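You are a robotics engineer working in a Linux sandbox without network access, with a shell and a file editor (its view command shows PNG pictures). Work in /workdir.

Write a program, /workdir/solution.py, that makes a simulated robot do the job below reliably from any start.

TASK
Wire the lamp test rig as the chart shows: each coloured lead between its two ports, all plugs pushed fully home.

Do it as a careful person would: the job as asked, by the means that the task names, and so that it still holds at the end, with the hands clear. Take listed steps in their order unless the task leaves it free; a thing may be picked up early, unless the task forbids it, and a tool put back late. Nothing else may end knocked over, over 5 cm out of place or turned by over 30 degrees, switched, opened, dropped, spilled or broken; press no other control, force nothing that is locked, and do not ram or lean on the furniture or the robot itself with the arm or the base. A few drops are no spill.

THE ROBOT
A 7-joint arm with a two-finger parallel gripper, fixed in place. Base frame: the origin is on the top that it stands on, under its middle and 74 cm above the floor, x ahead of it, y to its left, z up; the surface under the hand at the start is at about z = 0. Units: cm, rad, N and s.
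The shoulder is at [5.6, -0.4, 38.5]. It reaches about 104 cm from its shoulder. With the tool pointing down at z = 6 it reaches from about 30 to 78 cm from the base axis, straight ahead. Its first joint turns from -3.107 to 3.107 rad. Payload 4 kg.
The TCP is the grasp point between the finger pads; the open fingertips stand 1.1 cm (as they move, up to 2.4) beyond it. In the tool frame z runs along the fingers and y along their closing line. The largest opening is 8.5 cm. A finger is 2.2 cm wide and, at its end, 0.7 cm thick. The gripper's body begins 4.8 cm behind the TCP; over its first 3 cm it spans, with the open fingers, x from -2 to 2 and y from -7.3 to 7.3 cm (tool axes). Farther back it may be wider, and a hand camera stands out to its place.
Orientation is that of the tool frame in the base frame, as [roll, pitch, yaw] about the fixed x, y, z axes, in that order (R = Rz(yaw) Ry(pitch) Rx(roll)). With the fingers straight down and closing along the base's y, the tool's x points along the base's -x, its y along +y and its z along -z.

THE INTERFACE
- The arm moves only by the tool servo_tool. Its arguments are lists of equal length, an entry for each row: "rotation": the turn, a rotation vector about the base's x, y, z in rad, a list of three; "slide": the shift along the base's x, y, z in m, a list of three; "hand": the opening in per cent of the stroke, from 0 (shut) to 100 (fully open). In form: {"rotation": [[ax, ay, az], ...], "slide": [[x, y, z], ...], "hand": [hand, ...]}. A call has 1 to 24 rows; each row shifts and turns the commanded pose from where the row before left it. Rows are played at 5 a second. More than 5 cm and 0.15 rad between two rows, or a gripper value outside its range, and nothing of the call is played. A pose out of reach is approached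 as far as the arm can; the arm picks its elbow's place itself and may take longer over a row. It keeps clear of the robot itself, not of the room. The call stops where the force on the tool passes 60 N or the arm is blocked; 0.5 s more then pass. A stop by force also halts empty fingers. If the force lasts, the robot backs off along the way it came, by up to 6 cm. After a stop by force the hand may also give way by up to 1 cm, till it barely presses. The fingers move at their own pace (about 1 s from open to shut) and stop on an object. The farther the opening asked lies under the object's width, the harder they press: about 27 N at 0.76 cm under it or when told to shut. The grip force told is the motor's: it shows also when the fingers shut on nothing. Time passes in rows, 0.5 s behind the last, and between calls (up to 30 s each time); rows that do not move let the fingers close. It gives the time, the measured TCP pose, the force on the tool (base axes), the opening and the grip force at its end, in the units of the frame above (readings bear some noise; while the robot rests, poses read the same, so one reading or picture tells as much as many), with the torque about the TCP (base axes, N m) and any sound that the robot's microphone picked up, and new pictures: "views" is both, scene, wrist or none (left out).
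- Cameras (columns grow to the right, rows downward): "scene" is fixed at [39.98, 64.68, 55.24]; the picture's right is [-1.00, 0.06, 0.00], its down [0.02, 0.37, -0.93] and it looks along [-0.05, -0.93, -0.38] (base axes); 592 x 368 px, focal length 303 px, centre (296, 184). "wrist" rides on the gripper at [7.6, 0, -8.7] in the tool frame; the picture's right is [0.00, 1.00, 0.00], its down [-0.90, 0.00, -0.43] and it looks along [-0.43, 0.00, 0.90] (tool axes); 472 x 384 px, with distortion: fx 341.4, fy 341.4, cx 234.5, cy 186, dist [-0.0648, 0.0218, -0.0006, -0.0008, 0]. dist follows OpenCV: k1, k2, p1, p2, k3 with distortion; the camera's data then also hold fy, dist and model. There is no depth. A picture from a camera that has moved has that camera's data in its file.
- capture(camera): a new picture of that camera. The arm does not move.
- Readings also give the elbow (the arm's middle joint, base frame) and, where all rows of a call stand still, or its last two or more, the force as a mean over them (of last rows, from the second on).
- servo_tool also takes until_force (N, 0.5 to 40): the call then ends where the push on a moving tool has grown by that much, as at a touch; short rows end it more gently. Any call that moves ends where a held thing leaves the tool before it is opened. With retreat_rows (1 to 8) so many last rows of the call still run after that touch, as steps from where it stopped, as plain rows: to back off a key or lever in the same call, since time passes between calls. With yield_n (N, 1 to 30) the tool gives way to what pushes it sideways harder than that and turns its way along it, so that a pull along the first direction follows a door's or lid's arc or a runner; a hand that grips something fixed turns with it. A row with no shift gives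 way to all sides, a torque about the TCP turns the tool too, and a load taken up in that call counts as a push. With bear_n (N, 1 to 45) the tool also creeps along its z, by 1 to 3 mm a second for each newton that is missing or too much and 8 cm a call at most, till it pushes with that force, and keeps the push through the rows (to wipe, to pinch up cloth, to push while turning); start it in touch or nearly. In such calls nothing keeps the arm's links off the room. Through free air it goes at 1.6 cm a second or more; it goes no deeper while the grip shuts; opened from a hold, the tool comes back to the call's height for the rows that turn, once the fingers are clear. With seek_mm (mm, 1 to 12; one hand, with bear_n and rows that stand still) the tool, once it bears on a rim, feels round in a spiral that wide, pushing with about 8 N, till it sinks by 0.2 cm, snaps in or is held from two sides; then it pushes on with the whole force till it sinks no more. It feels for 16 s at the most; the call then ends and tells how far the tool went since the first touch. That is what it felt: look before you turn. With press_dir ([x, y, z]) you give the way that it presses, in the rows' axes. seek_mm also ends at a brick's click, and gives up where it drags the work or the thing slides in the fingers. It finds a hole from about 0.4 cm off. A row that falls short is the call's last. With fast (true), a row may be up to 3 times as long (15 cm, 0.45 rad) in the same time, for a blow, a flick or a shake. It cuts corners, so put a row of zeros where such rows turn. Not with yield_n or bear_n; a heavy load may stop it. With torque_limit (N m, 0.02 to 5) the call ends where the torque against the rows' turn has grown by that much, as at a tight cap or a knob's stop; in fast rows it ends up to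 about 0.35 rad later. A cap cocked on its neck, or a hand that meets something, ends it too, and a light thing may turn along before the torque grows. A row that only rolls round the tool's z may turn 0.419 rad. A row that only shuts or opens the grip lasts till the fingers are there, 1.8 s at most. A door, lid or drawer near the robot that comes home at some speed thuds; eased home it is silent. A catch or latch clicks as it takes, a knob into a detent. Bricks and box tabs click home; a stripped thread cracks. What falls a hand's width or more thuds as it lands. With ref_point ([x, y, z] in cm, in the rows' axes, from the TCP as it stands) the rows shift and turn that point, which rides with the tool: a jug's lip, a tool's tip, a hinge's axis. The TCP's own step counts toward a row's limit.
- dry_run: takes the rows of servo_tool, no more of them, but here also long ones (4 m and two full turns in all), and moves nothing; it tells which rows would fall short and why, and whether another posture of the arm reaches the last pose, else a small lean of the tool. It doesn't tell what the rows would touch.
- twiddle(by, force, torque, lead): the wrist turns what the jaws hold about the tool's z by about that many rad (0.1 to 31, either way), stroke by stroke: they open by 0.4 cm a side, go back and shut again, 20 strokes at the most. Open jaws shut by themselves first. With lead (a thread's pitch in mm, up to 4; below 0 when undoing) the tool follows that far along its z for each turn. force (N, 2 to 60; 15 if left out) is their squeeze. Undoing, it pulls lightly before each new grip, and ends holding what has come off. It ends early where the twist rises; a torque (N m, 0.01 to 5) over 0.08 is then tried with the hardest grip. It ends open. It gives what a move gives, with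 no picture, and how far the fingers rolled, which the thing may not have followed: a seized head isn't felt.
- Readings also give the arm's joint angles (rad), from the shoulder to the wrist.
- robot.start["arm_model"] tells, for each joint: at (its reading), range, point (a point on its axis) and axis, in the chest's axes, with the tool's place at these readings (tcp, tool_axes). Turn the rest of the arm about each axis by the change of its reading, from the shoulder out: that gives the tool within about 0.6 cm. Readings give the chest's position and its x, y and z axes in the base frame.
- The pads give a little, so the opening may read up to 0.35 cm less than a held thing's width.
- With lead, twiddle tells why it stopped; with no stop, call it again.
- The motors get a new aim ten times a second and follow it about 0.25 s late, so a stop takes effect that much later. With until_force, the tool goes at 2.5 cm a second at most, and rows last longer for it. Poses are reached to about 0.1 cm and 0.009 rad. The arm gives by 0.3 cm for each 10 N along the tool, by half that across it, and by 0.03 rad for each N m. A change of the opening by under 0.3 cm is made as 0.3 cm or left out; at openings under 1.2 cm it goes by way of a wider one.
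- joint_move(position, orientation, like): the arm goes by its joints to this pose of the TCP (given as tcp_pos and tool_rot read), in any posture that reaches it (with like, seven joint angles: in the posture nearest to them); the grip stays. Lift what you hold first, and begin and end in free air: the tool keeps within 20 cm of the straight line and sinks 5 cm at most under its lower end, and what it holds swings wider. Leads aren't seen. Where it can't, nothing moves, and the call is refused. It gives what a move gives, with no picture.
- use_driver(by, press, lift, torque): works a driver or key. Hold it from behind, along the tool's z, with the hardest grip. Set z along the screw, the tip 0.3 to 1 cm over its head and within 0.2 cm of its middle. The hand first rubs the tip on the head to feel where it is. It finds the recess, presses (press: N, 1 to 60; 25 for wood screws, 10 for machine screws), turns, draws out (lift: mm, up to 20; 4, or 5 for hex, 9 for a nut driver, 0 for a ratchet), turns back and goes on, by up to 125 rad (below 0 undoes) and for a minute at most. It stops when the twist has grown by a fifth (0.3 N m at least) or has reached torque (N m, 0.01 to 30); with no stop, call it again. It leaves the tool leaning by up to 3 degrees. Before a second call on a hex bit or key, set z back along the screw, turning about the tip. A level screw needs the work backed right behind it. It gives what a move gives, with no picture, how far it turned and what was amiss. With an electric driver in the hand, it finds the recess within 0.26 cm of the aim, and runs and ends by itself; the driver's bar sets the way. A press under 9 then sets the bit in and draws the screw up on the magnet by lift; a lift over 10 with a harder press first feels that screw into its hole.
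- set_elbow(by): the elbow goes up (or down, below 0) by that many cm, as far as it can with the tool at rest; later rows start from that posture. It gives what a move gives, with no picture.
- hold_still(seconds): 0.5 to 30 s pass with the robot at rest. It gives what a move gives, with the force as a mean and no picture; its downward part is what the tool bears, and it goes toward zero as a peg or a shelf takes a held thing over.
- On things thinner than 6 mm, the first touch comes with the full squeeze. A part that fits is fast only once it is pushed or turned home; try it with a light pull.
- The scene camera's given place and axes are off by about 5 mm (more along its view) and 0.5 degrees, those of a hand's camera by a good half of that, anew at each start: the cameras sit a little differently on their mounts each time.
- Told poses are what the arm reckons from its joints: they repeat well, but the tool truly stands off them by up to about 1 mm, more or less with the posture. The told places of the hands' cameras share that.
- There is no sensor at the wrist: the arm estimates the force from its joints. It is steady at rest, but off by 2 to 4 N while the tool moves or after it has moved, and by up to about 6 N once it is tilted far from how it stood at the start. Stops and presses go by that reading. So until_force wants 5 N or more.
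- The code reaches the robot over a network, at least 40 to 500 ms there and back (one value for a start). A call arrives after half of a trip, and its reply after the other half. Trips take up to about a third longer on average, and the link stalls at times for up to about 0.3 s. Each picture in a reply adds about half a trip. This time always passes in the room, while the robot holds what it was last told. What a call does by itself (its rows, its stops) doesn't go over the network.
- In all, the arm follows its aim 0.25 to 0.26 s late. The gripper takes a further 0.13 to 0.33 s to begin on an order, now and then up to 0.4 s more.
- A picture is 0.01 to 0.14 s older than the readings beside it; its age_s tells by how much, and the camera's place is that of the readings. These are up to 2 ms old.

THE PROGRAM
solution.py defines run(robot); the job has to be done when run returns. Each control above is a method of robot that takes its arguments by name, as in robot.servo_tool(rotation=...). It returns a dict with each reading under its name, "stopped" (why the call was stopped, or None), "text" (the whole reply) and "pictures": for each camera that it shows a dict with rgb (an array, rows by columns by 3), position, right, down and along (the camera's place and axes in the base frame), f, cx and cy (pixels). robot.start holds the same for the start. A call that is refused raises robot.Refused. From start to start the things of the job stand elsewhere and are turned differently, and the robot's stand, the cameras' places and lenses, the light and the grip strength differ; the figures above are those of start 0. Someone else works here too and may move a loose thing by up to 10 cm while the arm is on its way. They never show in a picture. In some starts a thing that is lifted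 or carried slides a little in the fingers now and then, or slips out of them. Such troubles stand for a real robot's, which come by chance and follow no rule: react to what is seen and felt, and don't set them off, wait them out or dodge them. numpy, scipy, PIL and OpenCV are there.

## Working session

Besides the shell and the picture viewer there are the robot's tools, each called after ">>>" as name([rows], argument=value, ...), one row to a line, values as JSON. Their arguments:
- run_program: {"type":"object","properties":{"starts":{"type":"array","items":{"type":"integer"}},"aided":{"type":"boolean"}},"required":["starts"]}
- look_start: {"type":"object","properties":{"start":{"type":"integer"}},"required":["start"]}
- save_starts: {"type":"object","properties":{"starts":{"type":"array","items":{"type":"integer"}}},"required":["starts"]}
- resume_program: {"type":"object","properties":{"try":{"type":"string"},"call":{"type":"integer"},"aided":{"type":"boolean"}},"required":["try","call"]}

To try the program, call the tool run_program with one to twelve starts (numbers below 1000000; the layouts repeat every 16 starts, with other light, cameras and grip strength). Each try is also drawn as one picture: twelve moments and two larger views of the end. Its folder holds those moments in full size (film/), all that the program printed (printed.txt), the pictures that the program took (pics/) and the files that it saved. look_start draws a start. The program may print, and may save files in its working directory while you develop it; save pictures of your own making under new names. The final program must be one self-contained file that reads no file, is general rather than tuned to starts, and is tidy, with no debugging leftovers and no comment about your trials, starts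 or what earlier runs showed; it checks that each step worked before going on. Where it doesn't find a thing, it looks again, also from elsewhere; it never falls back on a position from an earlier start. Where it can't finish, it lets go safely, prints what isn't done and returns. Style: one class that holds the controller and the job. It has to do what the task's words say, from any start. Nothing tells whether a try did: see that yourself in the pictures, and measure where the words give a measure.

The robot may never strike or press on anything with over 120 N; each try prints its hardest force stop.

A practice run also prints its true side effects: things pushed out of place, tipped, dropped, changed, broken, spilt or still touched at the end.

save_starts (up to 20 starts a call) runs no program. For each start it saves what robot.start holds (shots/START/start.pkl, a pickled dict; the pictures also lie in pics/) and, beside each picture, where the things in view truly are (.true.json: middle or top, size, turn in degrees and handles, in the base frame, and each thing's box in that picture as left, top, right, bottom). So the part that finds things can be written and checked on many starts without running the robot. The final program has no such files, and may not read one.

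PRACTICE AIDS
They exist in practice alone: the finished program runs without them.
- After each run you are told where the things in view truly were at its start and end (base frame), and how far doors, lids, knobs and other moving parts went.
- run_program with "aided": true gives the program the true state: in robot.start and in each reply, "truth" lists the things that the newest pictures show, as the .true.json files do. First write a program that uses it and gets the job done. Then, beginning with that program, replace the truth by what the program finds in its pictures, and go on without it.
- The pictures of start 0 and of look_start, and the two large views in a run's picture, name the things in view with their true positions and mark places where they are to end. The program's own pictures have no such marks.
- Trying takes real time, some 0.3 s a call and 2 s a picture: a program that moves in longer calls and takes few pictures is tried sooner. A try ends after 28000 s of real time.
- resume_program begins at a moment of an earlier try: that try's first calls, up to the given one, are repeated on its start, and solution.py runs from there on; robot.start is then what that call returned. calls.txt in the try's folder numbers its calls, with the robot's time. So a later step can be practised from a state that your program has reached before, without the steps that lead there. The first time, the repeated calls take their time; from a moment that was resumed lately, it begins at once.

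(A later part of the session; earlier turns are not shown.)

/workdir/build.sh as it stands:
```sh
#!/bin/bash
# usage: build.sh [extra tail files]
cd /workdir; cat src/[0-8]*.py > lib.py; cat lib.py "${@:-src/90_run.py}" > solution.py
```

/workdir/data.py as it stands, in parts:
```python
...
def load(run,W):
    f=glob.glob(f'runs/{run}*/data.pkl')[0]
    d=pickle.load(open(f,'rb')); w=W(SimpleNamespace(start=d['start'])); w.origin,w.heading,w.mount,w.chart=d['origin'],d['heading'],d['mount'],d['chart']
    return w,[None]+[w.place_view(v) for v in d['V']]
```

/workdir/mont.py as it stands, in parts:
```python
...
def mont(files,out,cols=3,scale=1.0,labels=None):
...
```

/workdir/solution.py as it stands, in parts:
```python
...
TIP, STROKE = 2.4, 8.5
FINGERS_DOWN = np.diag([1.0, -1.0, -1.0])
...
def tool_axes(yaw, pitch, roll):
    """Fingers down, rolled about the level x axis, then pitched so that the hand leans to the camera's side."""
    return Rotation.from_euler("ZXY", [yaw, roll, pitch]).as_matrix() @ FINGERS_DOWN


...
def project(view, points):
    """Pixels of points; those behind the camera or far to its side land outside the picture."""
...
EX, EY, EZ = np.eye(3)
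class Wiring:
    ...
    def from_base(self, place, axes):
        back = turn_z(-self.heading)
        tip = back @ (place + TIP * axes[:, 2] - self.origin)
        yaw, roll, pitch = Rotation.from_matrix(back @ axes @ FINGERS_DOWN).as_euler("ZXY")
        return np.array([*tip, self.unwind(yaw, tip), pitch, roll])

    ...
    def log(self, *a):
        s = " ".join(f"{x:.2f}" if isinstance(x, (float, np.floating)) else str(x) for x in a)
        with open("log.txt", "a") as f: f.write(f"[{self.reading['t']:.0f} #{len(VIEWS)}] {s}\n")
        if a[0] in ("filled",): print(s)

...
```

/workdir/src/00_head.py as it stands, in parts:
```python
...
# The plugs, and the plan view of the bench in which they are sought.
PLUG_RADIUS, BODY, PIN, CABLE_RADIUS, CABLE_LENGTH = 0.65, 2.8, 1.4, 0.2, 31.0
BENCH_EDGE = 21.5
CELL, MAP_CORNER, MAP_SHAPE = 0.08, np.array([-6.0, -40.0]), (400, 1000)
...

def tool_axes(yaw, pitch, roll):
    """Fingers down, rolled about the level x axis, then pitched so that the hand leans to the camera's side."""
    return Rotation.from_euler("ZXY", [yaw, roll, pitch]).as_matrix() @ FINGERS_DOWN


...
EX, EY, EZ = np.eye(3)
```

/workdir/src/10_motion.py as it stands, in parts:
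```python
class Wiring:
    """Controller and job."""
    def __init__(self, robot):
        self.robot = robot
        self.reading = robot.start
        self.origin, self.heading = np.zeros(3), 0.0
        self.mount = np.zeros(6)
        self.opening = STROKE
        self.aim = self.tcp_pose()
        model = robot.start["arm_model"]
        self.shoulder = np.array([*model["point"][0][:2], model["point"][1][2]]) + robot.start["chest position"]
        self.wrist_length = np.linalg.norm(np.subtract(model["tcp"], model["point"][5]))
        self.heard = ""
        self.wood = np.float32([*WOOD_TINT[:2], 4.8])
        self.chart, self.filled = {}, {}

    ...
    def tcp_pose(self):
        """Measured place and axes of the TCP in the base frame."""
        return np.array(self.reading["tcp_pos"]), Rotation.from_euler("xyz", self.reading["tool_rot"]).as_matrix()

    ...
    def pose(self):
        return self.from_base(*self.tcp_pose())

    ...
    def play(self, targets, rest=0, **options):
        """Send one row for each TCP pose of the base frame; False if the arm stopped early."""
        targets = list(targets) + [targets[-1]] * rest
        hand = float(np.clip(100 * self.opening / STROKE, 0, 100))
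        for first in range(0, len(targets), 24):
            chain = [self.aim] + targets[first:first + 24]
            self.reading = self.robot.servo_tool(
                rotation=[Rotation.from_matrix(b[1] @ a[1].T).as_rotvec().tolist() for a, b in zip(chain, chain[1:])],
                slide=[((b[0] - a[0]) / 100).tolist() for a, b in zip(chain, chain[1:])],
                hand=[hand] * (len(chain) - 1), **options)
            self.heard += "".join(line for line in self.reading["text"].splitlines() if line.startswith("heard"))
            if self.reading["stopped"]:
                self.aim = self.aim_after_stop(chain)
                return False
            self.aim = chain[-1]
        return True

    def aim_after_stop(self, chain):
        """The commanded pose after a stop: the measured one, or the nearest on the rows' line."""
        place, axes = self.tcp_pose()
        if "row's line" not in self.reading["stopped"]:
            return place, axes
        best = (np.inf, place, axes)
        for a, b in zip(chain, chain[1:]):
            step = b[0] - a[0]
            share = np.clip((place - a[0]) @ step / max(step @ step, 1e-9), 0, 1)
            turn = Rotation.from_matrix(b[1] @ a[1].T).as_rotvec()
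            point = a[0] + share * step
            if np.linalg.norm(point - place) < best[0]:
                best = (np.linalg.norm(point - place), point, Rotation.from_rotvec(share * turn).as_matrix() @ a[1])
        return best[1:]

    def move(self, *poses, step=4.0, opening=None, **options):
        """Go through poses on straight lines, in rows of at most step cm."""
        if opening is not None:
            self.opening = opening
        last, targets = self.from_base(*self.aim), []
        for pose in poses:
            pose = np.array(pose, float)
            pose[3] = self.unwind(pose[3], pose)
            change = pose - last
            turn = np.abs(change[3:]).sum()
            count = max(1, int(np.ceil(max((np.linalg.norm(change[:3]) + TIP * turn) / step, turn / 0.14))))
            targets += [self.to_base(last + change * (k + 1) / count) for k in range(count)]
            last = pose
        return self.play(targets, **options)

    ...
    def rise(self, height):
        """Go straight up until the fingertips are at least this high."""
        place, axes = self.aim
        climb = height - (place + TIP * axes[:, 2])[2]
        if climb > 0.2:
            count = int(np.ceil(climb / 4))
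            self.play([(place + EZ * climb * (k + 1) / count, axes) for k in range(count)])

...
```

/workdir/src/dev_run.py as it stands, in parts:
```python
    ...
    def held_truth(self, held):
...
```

View /workdir/v/a.png

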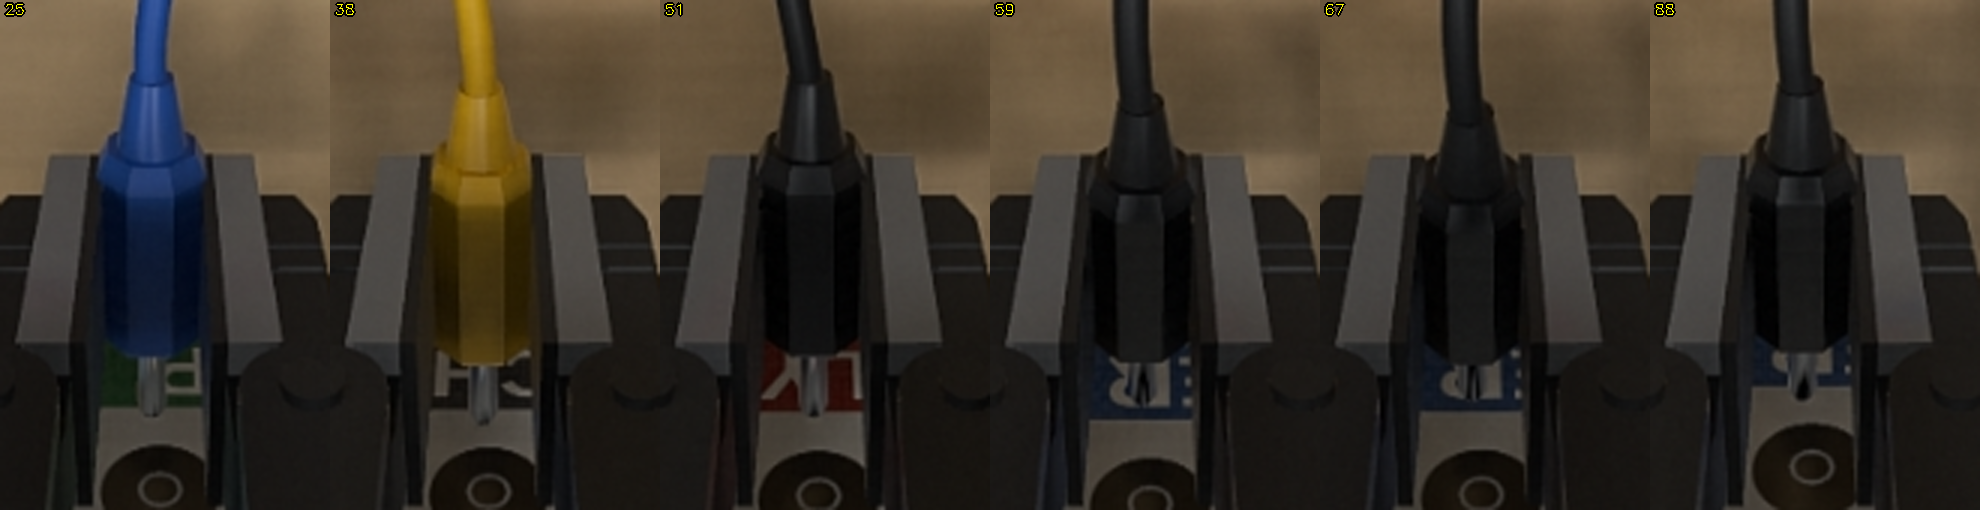

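```bash
cd /workdir && cat > t_zoom.py <<'E'
import sys
from solution import *; from data import *
w,V=load('016',Wiring)
ims=[]
for i in (25,38,46,51):
    m=V[i].rgb[180:315,200:262].astype(np.float32)
    m=np.clip((np.log(m+6)-np.log(10))/(np.log(200)-np.log(10))*255,0,255).astype(np.uint8)
    ims.append(bgr(m))
mont(ims,'v/a.png',4,7)
T=V[25].truth; T=T['things'] if isinstance(T,dict) else T
print([t for t in T if 'banana' in t['name']][0])
E
python t_zoom.py
```

```text
{'name': 'red banana plug', 'centre': [58.7, 8.0, 0.7], 'size': [1.3, 1.3, 5.1], 'yaw': 155.0, 'tilt': 90, 'foot_top_z': [0.0, 1.3]}
```

View /workdir/v/a.png

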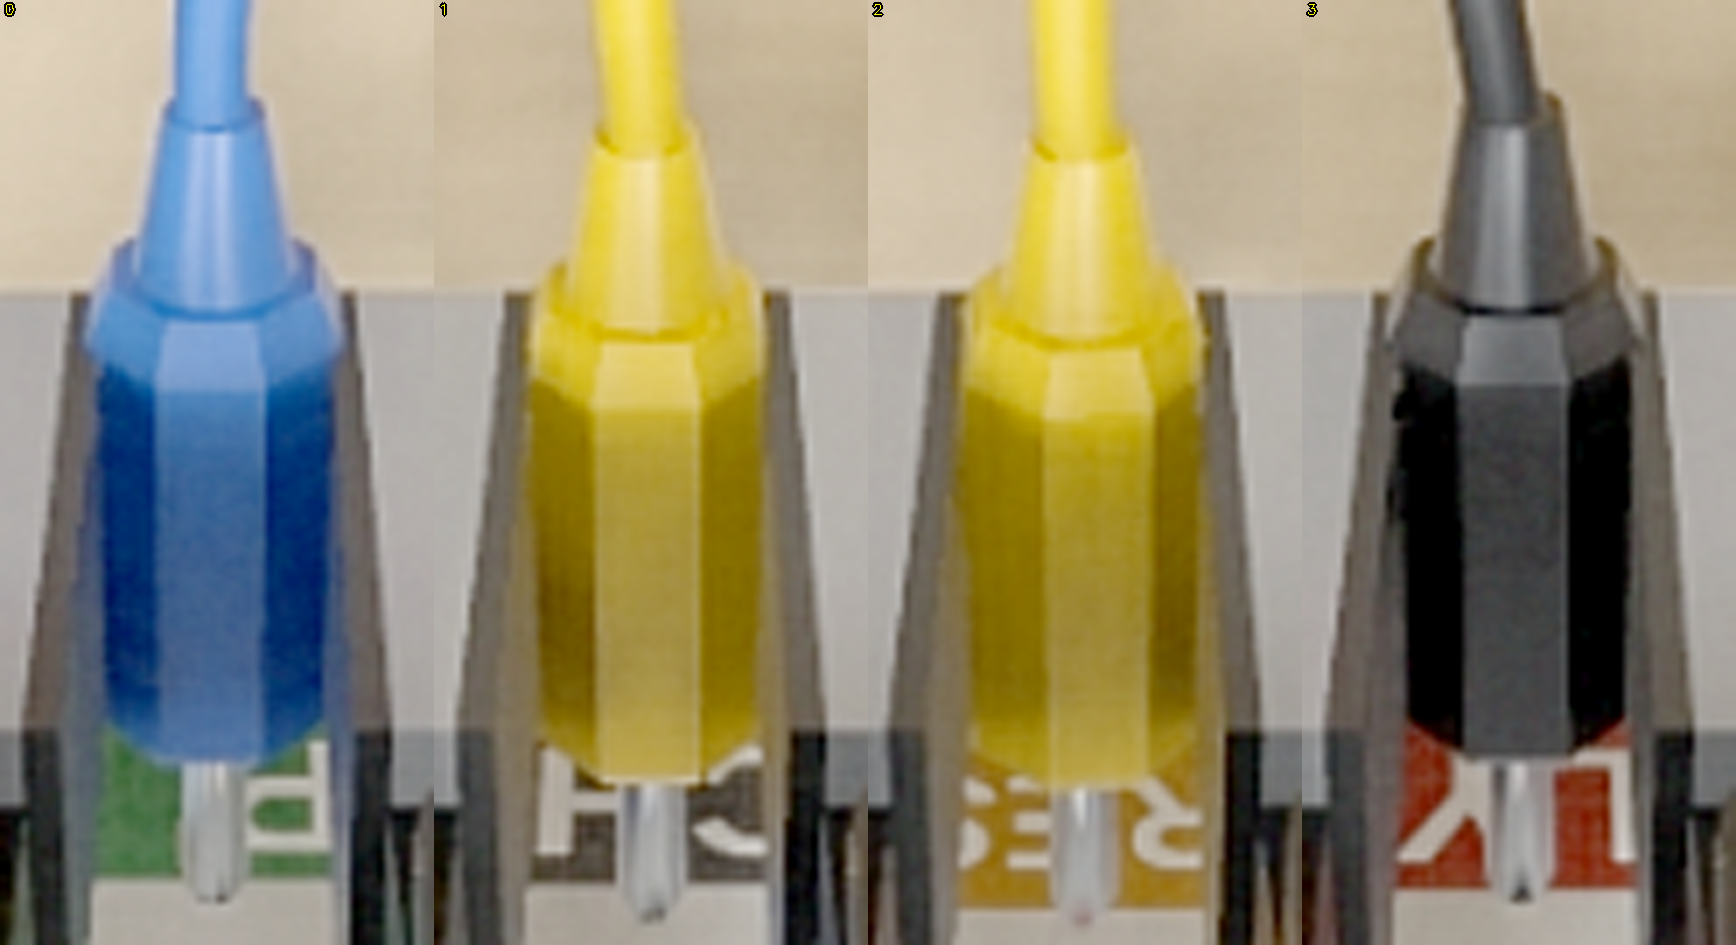

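```bash
cd /workdir && cat > t_shape.py <<'E'
import sys
from solution import *; from data import *
from scipy.optimize import minimize
w,V=load('016',Wiring)
def toolview(v):
    p=w.from_base(*v.tcp); A=tool_axes(*p[3:])
    return SimpleNamespace(position=A.T@(v.position-p[:3]),axes=A.T@v.axes,focal=v.focal,centre=v.centre,dist=v.dist,rgb=v.rgb)
def truth(v):
    T=v.truth; T=T['things'] if isinstance(T,dict) else T
    place,axes=v.tcp
    P=[(axes.T@(np.array(t['centre'])-place)-TIP*EZ,t) for t in T if 'banana' in t['name']]
    return min(P,key=lambda x:np.linalg.norm(x[0]))
UP=4
def grads(rgb):
    m=cv2.GaussianBlur(cv2.resize(rgb.astype(np.float32),None,fx=UP,fy=UP,interpolation=cv2.INTER_CUBIC),(0,0),0.5*UP)
    return cv2.Sobel(m,-1,1,0,scale=UP/8),cv2.Sobel(m,-1,0,1,scale=UP/8)
def segs(S):
    u1,r1,r2,u3,r3,rp,up=S
    P=lambda u,r,a:np.array([u,r*np.sin(np.radians(a)),r*np.cos(np.radians(a))])
    out=[]
    ring=lambda u,r,A:[(P(u,r,a),P(u,r,b)) for a,b in zip(A,A[1:])]
    top=[-67.5,-22.5,22.5,67.5]
    out+=ring(-1.4,.7,top)+ring(u1,.7,top)+ring(u3,r3,[-50,-15,15,50])+ring(1.4,r1,top)
    for s in (-1,1):
        out+=[(P(-1.4,.7,22.5*s),P(-.2,.7,22.5*s)),(P(-.2,.7,22.5*s),P(u1,.7,22.5*s)),(P(-1.4,.7,67.5*s),P(-.2,.7,67.5*s)),(P(-.2,.7,67.5*s),P(u1,.7,67.5*s))]
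        out+=[(P(u1,.7,112.5*s),P(1.4,r1,112.5*s)),(P(1.4,r1,112.5*s),(P(1.4,r1,157.5*s)+P(1.4,r1,112.5*s))/2)]
        out+=[(P(1.4+.35*(u3-1.4),r2+.35*(r3-r2),97*s),P(u3,r3,97*s))]
        out+=[(P(-2.0,rp,90*s),P(up+.2,rp,90*s))]
        out+=[(P(u3,r3,105*s),P(u3,r3,135*s))]
    out+=[(np.array([up-.02,-.08,.08]),np.array([up-.02,.08,.08]))]
    return np.array(out)
def pix(tv,S,q):
    x,y,z,t,r=q
    R=FINGERS_DOWN@Rotation.from_euler('YX',[-t,r]).as_matrix()
    return project(tv,segs(S)@R.T+[x,y,z])
def score(tv,G,S,q,parts=False):
    p=pix(tv,S,q); d=p[:,1]-p[:,0]; n=d[:,::-1]*[1,-1]/np.linalg.norm(d,axis=1)[:,None]
    s=np.float32((p[:,:1]+d[:,None]*np.linspace(.15,.85,6)[:,None]+.5)*UP-.5)
    g=sum(cv2.remap(G[k],s[...,0],s[...,1],cv2.INTER_LINEAR).mean(1)*n[:,k:k+1] for k in (0,1))
    m=np.log(1+np.linalg.norm(g,axis=1))
    return m if parts else m.mean()
S0=np.array([1.05,.52,.42,2.35,.27,.2,-2.75])
def overlay(tv,S,q,k=7):
    m=tv.rgb[180:315,200:262].astype(np.float32)
    m=bgr(np.clip((np.log(m+6)-np.log(10))/(np.log(200)-np.log(10))*255,0,255).astype(np.uint8))
    m=cv2.resize(m,None,fx=k,fy=k,interpolation=cv2.INTER_CUBIC)
    for a,b in (pix(tv,S,q)-[200,180]+.5)*k-.5: cv2.line(m,tuple(np.int32(a*16)),tuple(np.int32(b*16)),(255,0,255),1,cv2.LINE_AA,4)
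    return m
if __name__=='__main__':
    idx=[25,33,38,46,51,59,67,72,80,88]
    D=[]
    for i in idx:
        tv=toolview(V[i]); p,t=truth(V[i]); G=grads(tv.rgb); tl=np.radians(90-t['tilt'])
        q0=np.array([p[0]+.22*np.cos(tl),0,p[2]-.22*np.sin(tl),tl,0])
        q=max((q0+[a,b,0,0,0] for a in np.arange(-.25,.25,.02) for b in np.arange(-.1,.11,.025)),key=lambda q:score(tv,G,S0,q))
        print(i,p,t['tilt'],q,score(tv,G,S0,q),V[i].opening); D.append([tv,G,q,q0])
    print(tv.position)
    mont([overlay(D[k][0],S0,D[k][2]) for k in (0,2,4,6)],'v/a.png',4,1)
E
python t_shape.py
```

```text
25 [-0.38 -0.02 -0.62] 90 [-0.01 -0.05 -0.62  0.    0.  ] 2.565950237617324 1.27
33 [-0.57  0.01 -0.54] 90 [-0.24 -0.05 -0.54  0.    0.  ] 2.38086336681745 1.27
38 [-0.47 -0.07 -0.54] 90 [-0.22 -0.08 -0.54  0.    0.  ] 2.587756156765084 1.27
46 [-0.46 -0.06 -0.7 ] 90 [-0.17 -0.03 -0.7   0.    0.  ] 2.1365029970127076 1.33
51 [-0.29 -0.07 -0.61] 90 [ 0.06 -0.1  -0.61  0.    0.  ] 2.39860437560455 1.27
59 [-0.33 -0.06 -0.74] 82 [-0.11 -0.08 -0.77  0.14  0.  ] 2.273071655505149 1.27
67 [-0.29 -0.06 -0.8 ] 79 [-0.04 -0.1  -0.84  0.19  0.  ] 2.1221514831291444 1.27
72 [-0.32 -0.03 -0.62] 82 [-0.07 -0.08 -0.65  0.14  0.  ] 2.354542612577211 1.27
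80 [-0.08 -0.05 -0.74] 83 [ 0.21 -0.05 -0.77  0.12  0.  ] 2.4319169295252974 1.27
88 [-0.18 -0.01 -0.68] 84 [ 0.16 -0.08 -0.7   0.1   0.  ] 2.584767473230795 1.27
[  7.69   0.03 -11.1 ]
```

View /workdir/v/a.png

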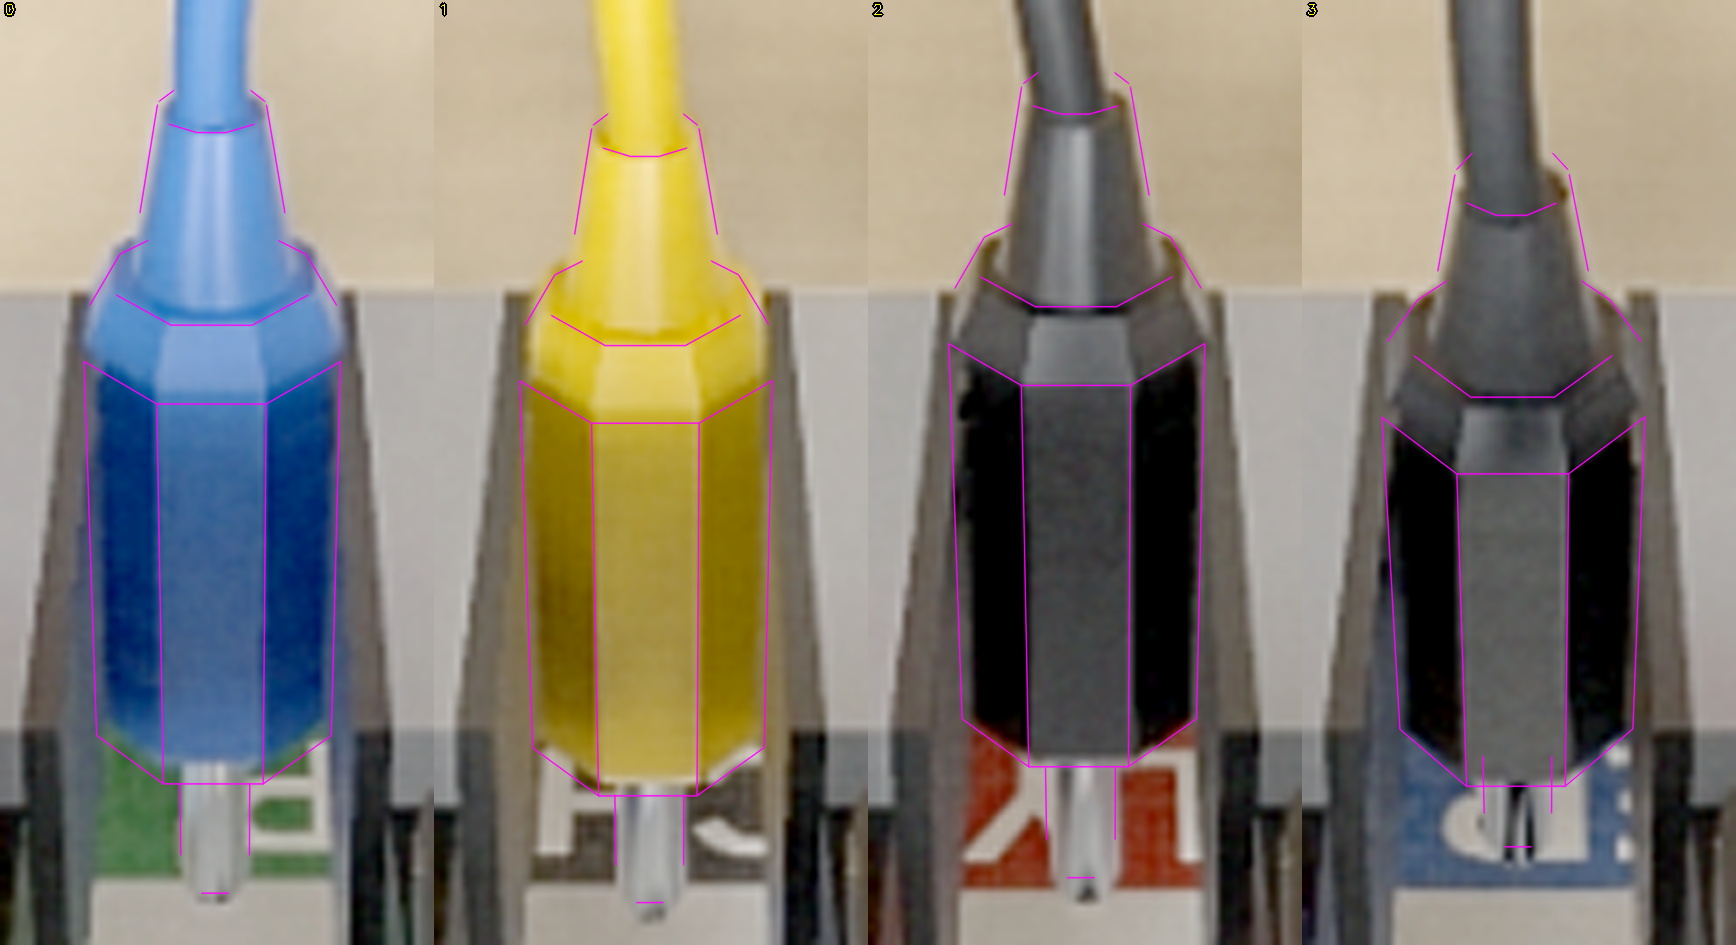

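```bash
cd /workdir && sed -i 's/u1,r1,r2,u3,r3,rp,up=S/u1,r1,r2,u3,r3,rp,up,R,u2=S/; s/,\.7,/,R,/g; s/ring(1\.4,r1/ring(u2,r1/; s/P(1\.4,r1/P(u2,r1/g; s/S0=np.array.*/S0=np.array([1.02,.5,.41,2.2,.25,.19,-2.95,.65,1.3])/' t_shape.py && cat >> t_shape.py <<'E'
    S=S0.copy()
    for it in range(6):
        for d in D:
            tv,G,q,q0=d
            f=lambda q:-score(tv,G,S,q)+0.01*(((q[2]-q0[2])/.04)**2+((q[3]-q0[3])/.008)**2+(q[4]/.3)**2)
            d[2]=minimize(f,q,method='Nelder-Mead',options=dict(initial_simplex=np.r_[[q],q+np.diag([.03,.02,.03,.01,.1])],xatol=2e-3,fatol=1e-4)).x
        for k in range(len(S)):
            c=S[k]+np.arange(-.08,.081,.01)
            S[k]=c[np.argmax([sum(score(d[0],d[1],np.r_[S[:k],x,S[k+1:]],d[2]) for d in D) for x in c])]
        print(S,np.mean([score(d[0],d[1],S,d[2]) for d in D]))
    for i,d in zip(idx,D): print(i,d[2],d[2]-d[3])
    print(np.mean([score(d[0],d[1],S,d[2],True) for d in D],0))
    mont([overlay(D[k][0],S,D[k][2]) for k in (0,3,4,6)],'v/a.png',4,1)
E
time python t_shape.py
```

```text
25 [-0.38 -0.02 -0.62] 90 [ 0.07 -0.05 -0.62  0.    0.  ] 2.5583145865367274 1.27
33 [-0.57  0.01 -0.54] 90 [-0.22 -0.05 -0.54  0.    0.  ] 2.352386579346196 1.27
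38 [-0.47 -0.07 -0.54] 90 [-0.12 -0.08 -0.54  0.    0.  ] 2.545745098089947 1.27
46 [-0.46 -0.06 -0.7 ] 90 [-0.07 -0.08 -0.7   0.    0.  ] 2.272245674348702 1.33
51 [-0.29 -0.07 -0.61] 90 [ 0.08 -0.08 -0.61  0.    0.  ] 2.5715586123932104 1.27
59 [-0.33 -0.06 -0.74] 82 [-0.01 -0.08 -0.77  0.14  0.  ] 2.487037314453655 1.27
67 [-0.29 -0.06 -0.8 ] 79 [ 0.06 -0.1  -0.84  0.19  0.  ] 2.179656742500813 1.27
72 [-0.32 -0.03 -0.62] 82 [-0.05 -0.08 -0.65  0.14  0.  ] 2.4230368087889196 1.27
80 [-0.08 -0.05 -0.74] 83 [ 0.23 -0.05 -0.77  0.12  0.  ] 2.5531011940934802 1.27
88 [-0.18 -0.01 -0.68] 84 [ 0.16 -0.08 -0.7   0.1   0.  ] 2.662973769876363 1.27
[  7.69   0.03 -11.1 ]
[ 0.98  0.55  0.39  2.22  0.26  0.19 -2.94  0.66  1.33] 2.748643901351144
[ 0.98  0.56  0.37  2.22  0.26  0.19 -2.94  0.66  1.33] 2.8216430903865577
[ 0.98  0.56  0.37  2.22  0.26  0.19 -2.94  0.66  1.33] 2.8226802984730774
[ 0.98  0.56  0.37  2.22  0.26  0.19 -2.94  0.66  1.33] 2.8226875897368466
[ 0.98  0.56  0.37  2.22  0.26  0.19 -2.94  0.66  1.33] 2.822654483143867
[ 0.98  0.56  0.37  2.22  0.26  0.19 -2.94  0.66  1.33] 2.8226454858303547
25 [ 0.11 -0.05 -0.62 -0.   -0.01] [ 0.26 -0.05  0.   -0.   -0.01]
33 [-0.21 -0.06 -0.57 -0.01  0.02] [ 0.14 -0.06 -0.03 -0.01  0.02]
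38 [-0.1  -0.07 -0.56  0.    0.01] [ 0.15 -0.07 -0.01  0.    0.01]
46 [-0.07 -0.09 -0.71 -0.    0.14] [ 0.17 -0.09 -0.01 -0.    0.14]
51 [ 0.1  -0.09 -0.64 -0.01  0.03] [ 0.17 -0.09 -0.03 -0.01  0.03]
59 [-0.   -0.08 -0.78  0.13 -0.01] [ 0.11 -0.08 -0.01 -0.01 -0.01]
67 [-0.02 -0.1  -0.86  0.18  0.  ] [ 0.05 -0.1  -0.02 -0.01  0.  ]
72 [-0.04 -0.08 -0.67  0.13 -0.  ] [ 0.07 -0.08 -0.03 -0.01 -0.  ]
80 [ 0.25 -0.05 -0.8   0.12  0.02] [ 0.11 -0.05 -0.03 -0.01  0.02]
88 [ 0.2  -0.08 -0.73  0.1   0.02] [ 0.16 -0.08 -0.02 -0.    0.02]
[2.98 3.17 2.76 2.39 1.99 2.54 2.29 3.27 2.59 1.77 3.16 2.09 2.74 2.91 2.43 2.65 2.9  3.52 3.67 2.42 3.64 2.43 2.53 2.45 2.3  2.94 3.89 3.79 2.58 3.42 3.26]
real	0m9.941s
user	0m9.182s
sys	0m0.855s
```

View /workdir/v/a.png

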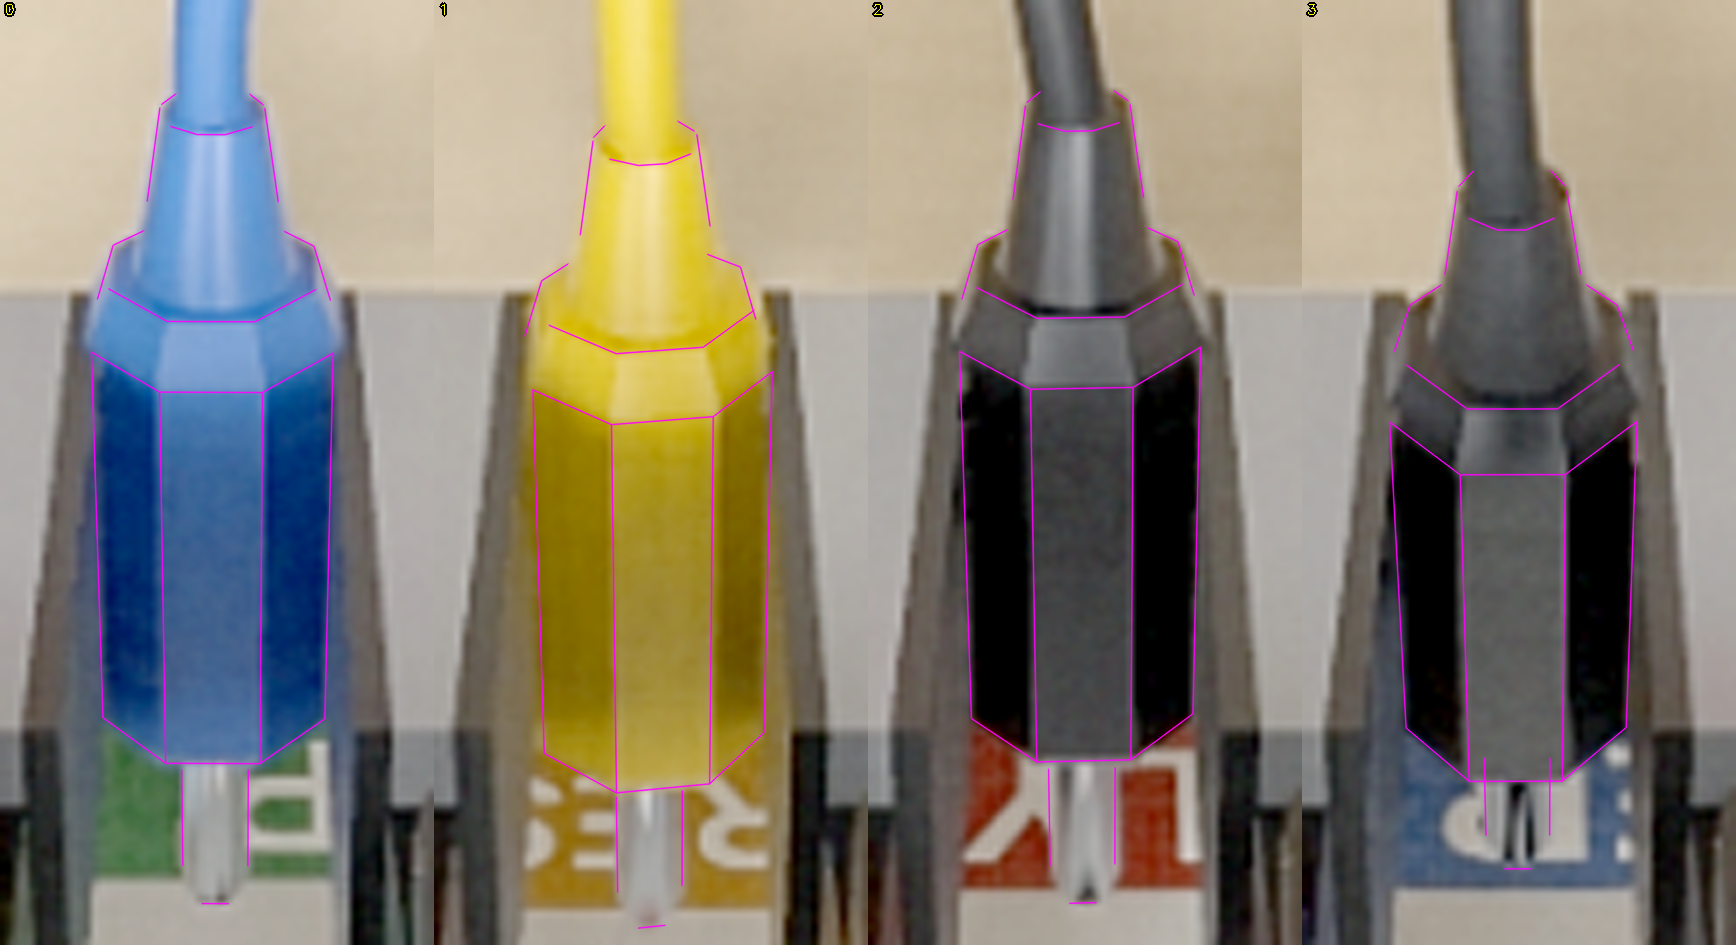

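```bash
cd /workdir && cat > t_shape2.py <<'E'
from t_shape import *
S=np.array([0.98,0.56,0.37,2.22,0.26,0.19,-2.94,0.66,1.33])
for i in [25,26,33,34,38,39,46,47,51,52,59,60,67,68,72,73,80,88]:
    tv=toolview(V[i]); p,t=truth(V[i]); G=grads(tv.rgb); tl=np.radians(90-t['tilt'])
    q0=np.array([p[0]+.35*np.cos(tl),-.07,p[2]-.35*np.sin(tl),tl,0])
    ray=q0[:3]-tv.position; ray/=np.linalg.norm(ray); ray[1]=0
    out=[]
    for dep in np.arange(-.4,.41,.1):
        best=None
        for dt in (-.04,0.04):
            qq=q0+np.r_[dep*ray,dt,0]
            side=np.array([ray[2],0,-ray[0]])
            f=lambda a:-score(tv,G,S,qq+np.r_[a[0]*side+a[1]*EY,a[2],a[3]])
            r=minimize(f,np.zeros(4),method='Nelder-Mead',options=dict(initial_simplex=np.r_[[np.zeros(4)],np.diag([.03,.02,.02,.05])],xatol=2e-3,fatol=1e-4))
            if best is None or r.fun<best[0]: best=(r.fun,np.degrees(r.x[2]+dt))
        out.append(best)
    o=np.array(out); print(i,t['tilt'],'score',-o[:,0]+o[:,0].min(),'dtilt',o[[2,4,6],1])
E
time python t_shape2.py
```

```text
25 90 score [-0.16 -0.07 -0.02 -0.05  0.   -0.02 -0.07 -0.2  -0.29] dtilt [ 0.49 -0.5  -1.54]
26 90 score [-0.1  -0.04 -0.01 -0.01  0.   -0.03 -0.08 -0.15 -0.22] dtilt [ 0.9  -1.24 -2.37]
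33 90 score [-0.09 -0.04 -0.02  0.   -0.   -0.03 -0.07 -0.12 -0.2 ] dtilt [ 1.5  -0.65 -1.7 ]
34 90 score [-0.1  -0.04 -0.01  0.   -0.01 -0.03 -0.08 -0.15 -0.23] dtilt [ 0.3  -0.81 -1.97]
38 90 score [-0.05 -0.02 -0.    0.   -0.02 -0.05 -0.08 -0.11 -0.15] dtilt [ 0.   -1.19 -2.06]
39 90 score [-0.04 -0.04 -0.01 -0.    0.   -0.01 -0.04 -0.08 -0.12] dtilt [-0.11 -1.01 -0.8 ]
46 90 score [-0.06 -0.03 -0.01  0.   -0.   -0.02 -0.05 -0.09 -0.14] dtilt [ 0.75 -0.33 -1.3 ]
47 90 score [-0.07 -0.03 -0.01 -0.    0.   -0.02 -0.04 -0.07 -0.12] dtilt [-1.42 -2.34 -2.33]
51 90 score [-0.18 -0.18 -0.03 -0.    0.   -0.02 -0.07 -0.15 -0.25] dtilt [ 0.22 -0.91 -1.94]
52 90 score [-0.15 -0.08 -0.03 -0.    0.   -0.02 -0.06 -0.16 -0.26] dtilt [-1.09 -2.13 -3.01]
59 82 score [-0.14 -0.08 -0.04 -0.02 -0.    0.   -0.02 -0.06 -0.13] dtilt [ 1.05 -0.53 -1.45]
60 82 score [-0.18 -0.12 -0.09 -0.01  0.   -0.02 -0.04 -0.07 -0.12] dtilt [ 0.98 -0.03 -0.92]
67 79 score [-0.13 -0.05 -0.01  0.   -0.01 -0.01 -0.03 -0.08 -0.13] dtilt [ 0.27 -0.54 -1.34]
68 79 score [-0.13 -0.03 -0.01  0.   -0.02 -0.06 -0.09 -0.14 -0.21] dtilt [ 0.12 -0.67 -1.44]
72 82 score [-0.18 -0.1  -0.05 -0.01  0.   -0.01 -0.04 -0.08 -0.22] dtilt [ 0.64 -0.32 -1.25]
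73 82 score [-0.21 -0.16 -0.09 -0.04 -0.01  0.   -0.01 -0.05 -0.1 ] dtilt [ 0.72 -0.21 -1.1 ]
80 83 score [-0.13 -0.06 -0.02  0.   -0.   -0.03 -0.08 -0.15 -0.25] dtilt [ 0.29 -0.62 -1.6 ]
88 84 score [-0.08 -0.03 -0.01  0.   -0.02 -0.05 -0.11 -0.19 -0.29] dtilt [ 0.8  -0.17 -1.17]
real	0m20.097s
user	0m19.226s
sys	0m0.807s
```

```bash
cd /workdir && mkdir -p old && cp -r src old/src_v1 && python - <<'E'
import re
p='src/00_head.py'; s=open(p).read()
s=s.replace('''PLUG_RADIUS, BODY, PIN, CABLE_RADIUS, CABLE_LENGTH = 0.65, 2.8, 1.4, 0.2, 31.0
''','''PLUG_RADIUS, BODY, PIN, CABLE_RADIUS, CABLE_LENGTH = 0.65, 2.7, 1.5, 0.2, 31.0
PLUG_LINES = [  # One side's edges, seen from behind and above: (x from the body's middle, radius, degrees from the top).
    [(-1.35, 0.66, -22.5), (-1.35, 0.66, 22.5), (-1.35, 0.66, 67.5), (-0.15, 0.66, 67.5), (1.03, 0.66, 67.5)],
    [(1.03, 0.66, -22.5), (1.03, 0.66, 22.5), (1.03, 0.66, 67.5)],
    [(-1.35, 0.66, 22.5), (-0.15, 0.66, 22.5), (1.03, 0.66, 22.5)],
    [(1.38, 0.56, -22.5), (1.38, 0.56, 22.5), (1.38, 0.56, 67.5)],
    [(1.03, 0.66, 112.5), (1.38, 0.56, 112.5), (1.38, 0.52, 135)],
    [(2.27, 0.26, -15), (2.27, 0.26, 15), (2.27, 0.26, 50)],
    [(1.72, 0.33, 97), (2.27, 0.26, 100), (2.27, 0.26, 135)],
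    [(-1.95, 0.19, 90), (-2.69, 0.19, 90)],
    [(-2.91, 0.11, -45), (-2.91, 0.11, 45)]]
''')
s=s.replace('''def tool_axes(yaw, pitch, roll):
    """Fingers down, rolled about the level x axis, then pitched so that the hand leans to the camera's side."""
    return Rotation.from_euler("ZXY", [yaw, roll, pitch]).as_matrix() @ FINGERS_DOWN
''','''def hand_axes(yaw, pitch, roll):
    """The hand's own frame, x to its camera and z up its fingers: a pitch leans it to the camera's side."""
    return Rotation.from_euler("ZXY", [yaw, roll, pitch]).as_matrix()


def tool_axes(yaw, pitch, roll):
    return hand_axes(yaw, pitch, roll) @ FINGERS_DOWN
''')
open(p,'w').write(s)
p='src/10_motion.py'; s=open(p).read()
a=s.index('    def aim_after_stop'); b=s.index('    def move(')
s=s[:a]+s[b:]
s=s.replace("self.aim = self.aim_after_stop(chain)","self.aim = self.tcp_pose()")
s=s.replace("        last, targets = self.from_base(*self.aim), []\n","        self.aim = self.tcp_pose()\n        last, targets = self.pose(), []\n")
s=s.replace("        place, axes = self.aim\n        climb","        place, axes = self.aim = self.tcp_pose()\n        climb")
open(p,'w').write(s)
E
cat > src/45_measure.py <<'E'

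    # ------------------------------------------------------------------ measuring a plug from close by

    @staticmethod
    def edge_matcher(view, frame):
        """A function that tells how well plugs (rows of x, y, z, yaw, pitch, roll in a frame) lie on the view's edges."""
        x, radius, angle = np.moveaxis([pair for line in PLUG_LINES for pair in zip(line, line[1:])], -1, 0)
        side = np.stack([x, radius * np.sin(np.radians(angle)), radius * np.cos(np.radians(angle))], -1)
        edges = np.concatenate([side, side * [1, -1, 1]])
        zoom = 3
        fine = cv2.resize(view.rgb.astype(np.float32), None, fx=zoom, fy=zoom, interpolation=cv2.INTER_CUBIC)
        fine = cv2.GaussianBlur(fine, (0, 0), zoom / 2)
        slopes = [cv2.Sobel(fine, -1, *order, scale=zoom / 8) for order in ((0, 1), (1, 0))]

        def match(plugs):
            points = np.einsum("nij,ekj->neki", Rotation.from_euler("ZYX", plugs[:, 3:]).as_matrix(), edges)
            pixels = project(view, frame[:3] + (points + plugs[:, None, None, :3]) @ hand_axes(*frame[3:]).T)
            start, run = pixels[:, :, 0], pixels[:, :, 1] - pixels[:, :, 0]
            normal = run * [1, -1] / (np.linalg.norm(run, axis=-1, keepdims=True) + 1e-9)
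            contrast = 0
            for share in (0.2, 0.4, 0.6, 0.8):
                spots = np.float32((start + share * run + 0.5) * zoom - 0.5)
                contrast += sum(cv2.remap(slope, spots, None, cv2.INTER_LINEAR) * normal[..., k, None]
                                for k, slope in enumerate(slopes))
            return np.log1p(np.linalg.norm(contrast, axis=-1) / 4).mean(axis=1)

        return match

    def measure_held(self, view):
        """Place and turn of the held plug in the hand's frame, or None if it does not show clearly."""
        match = self.edge_matcher(view, self.from_base(*view.tcp))
        plugs = np.array(list(product(np.arange(-1.6, 0.9, 0.05), (-0.12, -0.04, 0.04, 0.12), (0.1, 0.6, 1.1), [0],
                                      np.arange(-0.6, 0.35, 0.04), [0])))
        scores = match(plugs)
        usual, dice = np.median(scores), np.random.default_rng(0)
        plugs = plugs[np.argsort(-scores)[:8]].repeat(100, axis=0)
        plugs += dice.normal(size=plugs.shape) * [0.06, 0.03, 0.1, 0.01, 0.02, 0.12]
        for _ in range(12):
            best = plugs[np.argsort(-match(plugs))[:60]]
            held = best.mean(axis=0)
            plugs = dice.multivariate_normal(held, 1.8 * np.cov(best.T), 400)
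        self.log("   held", held, "score", match(held[None])[0], "usual", usual, self.held_truth(held))
        return held if match(held[None])[0] > usual + 0.6 else None
E
./build.sh src/dev_run.py; cat > t_held.py <<'E'
import sys,time
from solution import *; from data import *
w,V=load(sys.argv[1],Wiring)
Wiring.log=lambda s,*a:print(*a[1:]) ; 
def ht(s,h):
    T=v.truth; T=T['things'] if isinstance(T,dict) else T
    place,axes=v.tcp
    p,t=min([(FINGERS_DOWN@(axes.T@(np.array(t['centre'])-place)-TIP*EZ),t) for t in T if 'banana' in t['name']],key=lambda x:np.linalg.norm(x[0]))
    c=h[:3]+Rotation.from_euler('ZYX',h[3:]).apply([-.3,0,0])
    return f"err {c-p} tilt {np.degrees(-h[4]-w.from_base(*v.tcp)[4]):.1f} vs {90-t['tilt']}"
Wiring.held_truth=ht
t=time.time()
for i in map(int,sys.argv[2:]):
    v=V[i]; print(i,end=' '); w.measure_held(v)
print(time.time()-t)
E
python t_held.py 016 25 26 33 34 38 39 46 47 51 52 59 60 67 68 72 73 80 88 24 32 11
```

```text
25 [ 0.05  0.05  0.61 -0.    0.   -0.  ] score 3.047607488374717 usual 1.3541998817764949 err [ 0.12  0.03 -0.01] tilt -0.1 vs 0
26 [ 0.02  0.07  0.61 -0.    0.01 -0.01] score 2.846808765366543 usual 1.3227695532601822 err [0.09 0.08 0.04] tilt -0.4 vs 0
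33 [-0.25  0.06  0.58  0.    0.01  0.02] score 2.717406269898548 usual 1.323446438097005 err [0.02 0.07 0.05] tilt -0.4 vs 0
34 [-0.25  0.06  0.61 -0.    0.    0.02] score 2.756161994556833 usual 1.2599780965791587 err [0.1  0.04 0.06] tilt -0.1 vs 0
38 [-0.11  0.07  0.65 -0.    0.01  0.01] score 2.8672097253638626 usual 1.4320293767416015 err [ 0.06 -0.    0.11] tilt -0.1 vs 0
39 [-0.14  0.09  0.57 -0.   -0.    0.03] score 2.7299099133509004 usual 1.3758405252913881 err [ 0.03  0.01 -0.03] tilt 0.7 vs 0
46 [-0.1   0.09  0.73  0.    0.    0.14] score 2.6585207335540604 usual 1.3878370772928645 err [0.06 0.03 0.03] tilt -0.5 vs 0
47 [-0.12  0.09  0.67 -0.01  0.03  0.14] score 2.642521456150463 usual 1.361819003782673 err [0.01 0.1  0.05] tilt -2.2 vs 0
51 [0.03 0.08 0.61 0.01 0.01 0.  ] score 2.979169870067041 usual 1.2103442932382782 err [0.01 0.01 0.  ] tilt -0.9 vs 0
52 [ 0.01  0.08  0.55 -0.    0.03  0.04] score 2.884185828146244 usual 1.2300249042570242 err [0.02 0.11 0.  ] tilt -1.7 vs 0
59 [-0.11  0.08  0.7  -0.   -0.12  0.  ] score 2.7988765519353733 usual 1.243271507458688 err [-0.08  0.03 -0.08] tilt 6.8 vs 8
60 [-0.02  0.1   0.82 -0.   -0.14  0.03] score 2.7109462964068105 usual 1.1965562494137556 err [ 0.01  0.06 -0.01] tilt 7.8 vs 8
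67 [ 0.03  0.11  0.98  0.   -0.19  0.02] score 2.493558493675458 usual 1.1500373330644327 err [0.02 0.05 0.12] tilt 10.8 vs 11
68 [ 0.05  0.09  0.95 -0.   -0.19  0.03] score 2.497253422226544 usual 1.1045691183603115 err [0.11 0.06 0.08] tilt 10.7 vs 11
72 [-0.09  0.08  0.67 -0.   -0.13  0.  ] score 2.7975636159230635 usual 1.2215051547131086 err [-0.07  0.05  0.01] tilt 7.2 vs 8
73 [-0.1   0.09  0.65  0.01 -0.13 -0.02] score 2.6145167262518925 usual 1.144991358595135 err [-0.05  0.08 -0.1 ] tilt 7.0 vs 8
80 [ 0.24  0.04  0.86  0.01 -0.12  0.  ] score 3.048480799303014 usual 1.1980650518656826 err [ 0.03 -0.01  0.08] tilt 6.4 vs 7
88 [ 0.19  0.08  0.78  0.   -0.11  0.02] score 3.085415428079959 usual 1.2903949849445007 err [0.07 0.08 0.07] tilt 5.7 vs 6
24 [ 2.4  -0.23 -5.42 -0.03  1.78 -1.36] score 2.1042453765706473 usual 0.8156964549980631 err [ 2.87 -0.29  1.72] tilt -101.8 vs 0
32 [-4.71  0.17 -7.5   0.05 -0.96 -0.49] score 2.6771610138807724 usual 1.0298371667999655 err [-4.35  0.17 -0.83] tilt 54.9 vs 0
11 [ 0.55  0.4   0.5   0.06 -0.34 -0.55] score 1.9723381649239782 usual 0.9549219198846748 err [-1.81  0.53 12.61] tilt 33.8 vs 0
11.013660192489624
```

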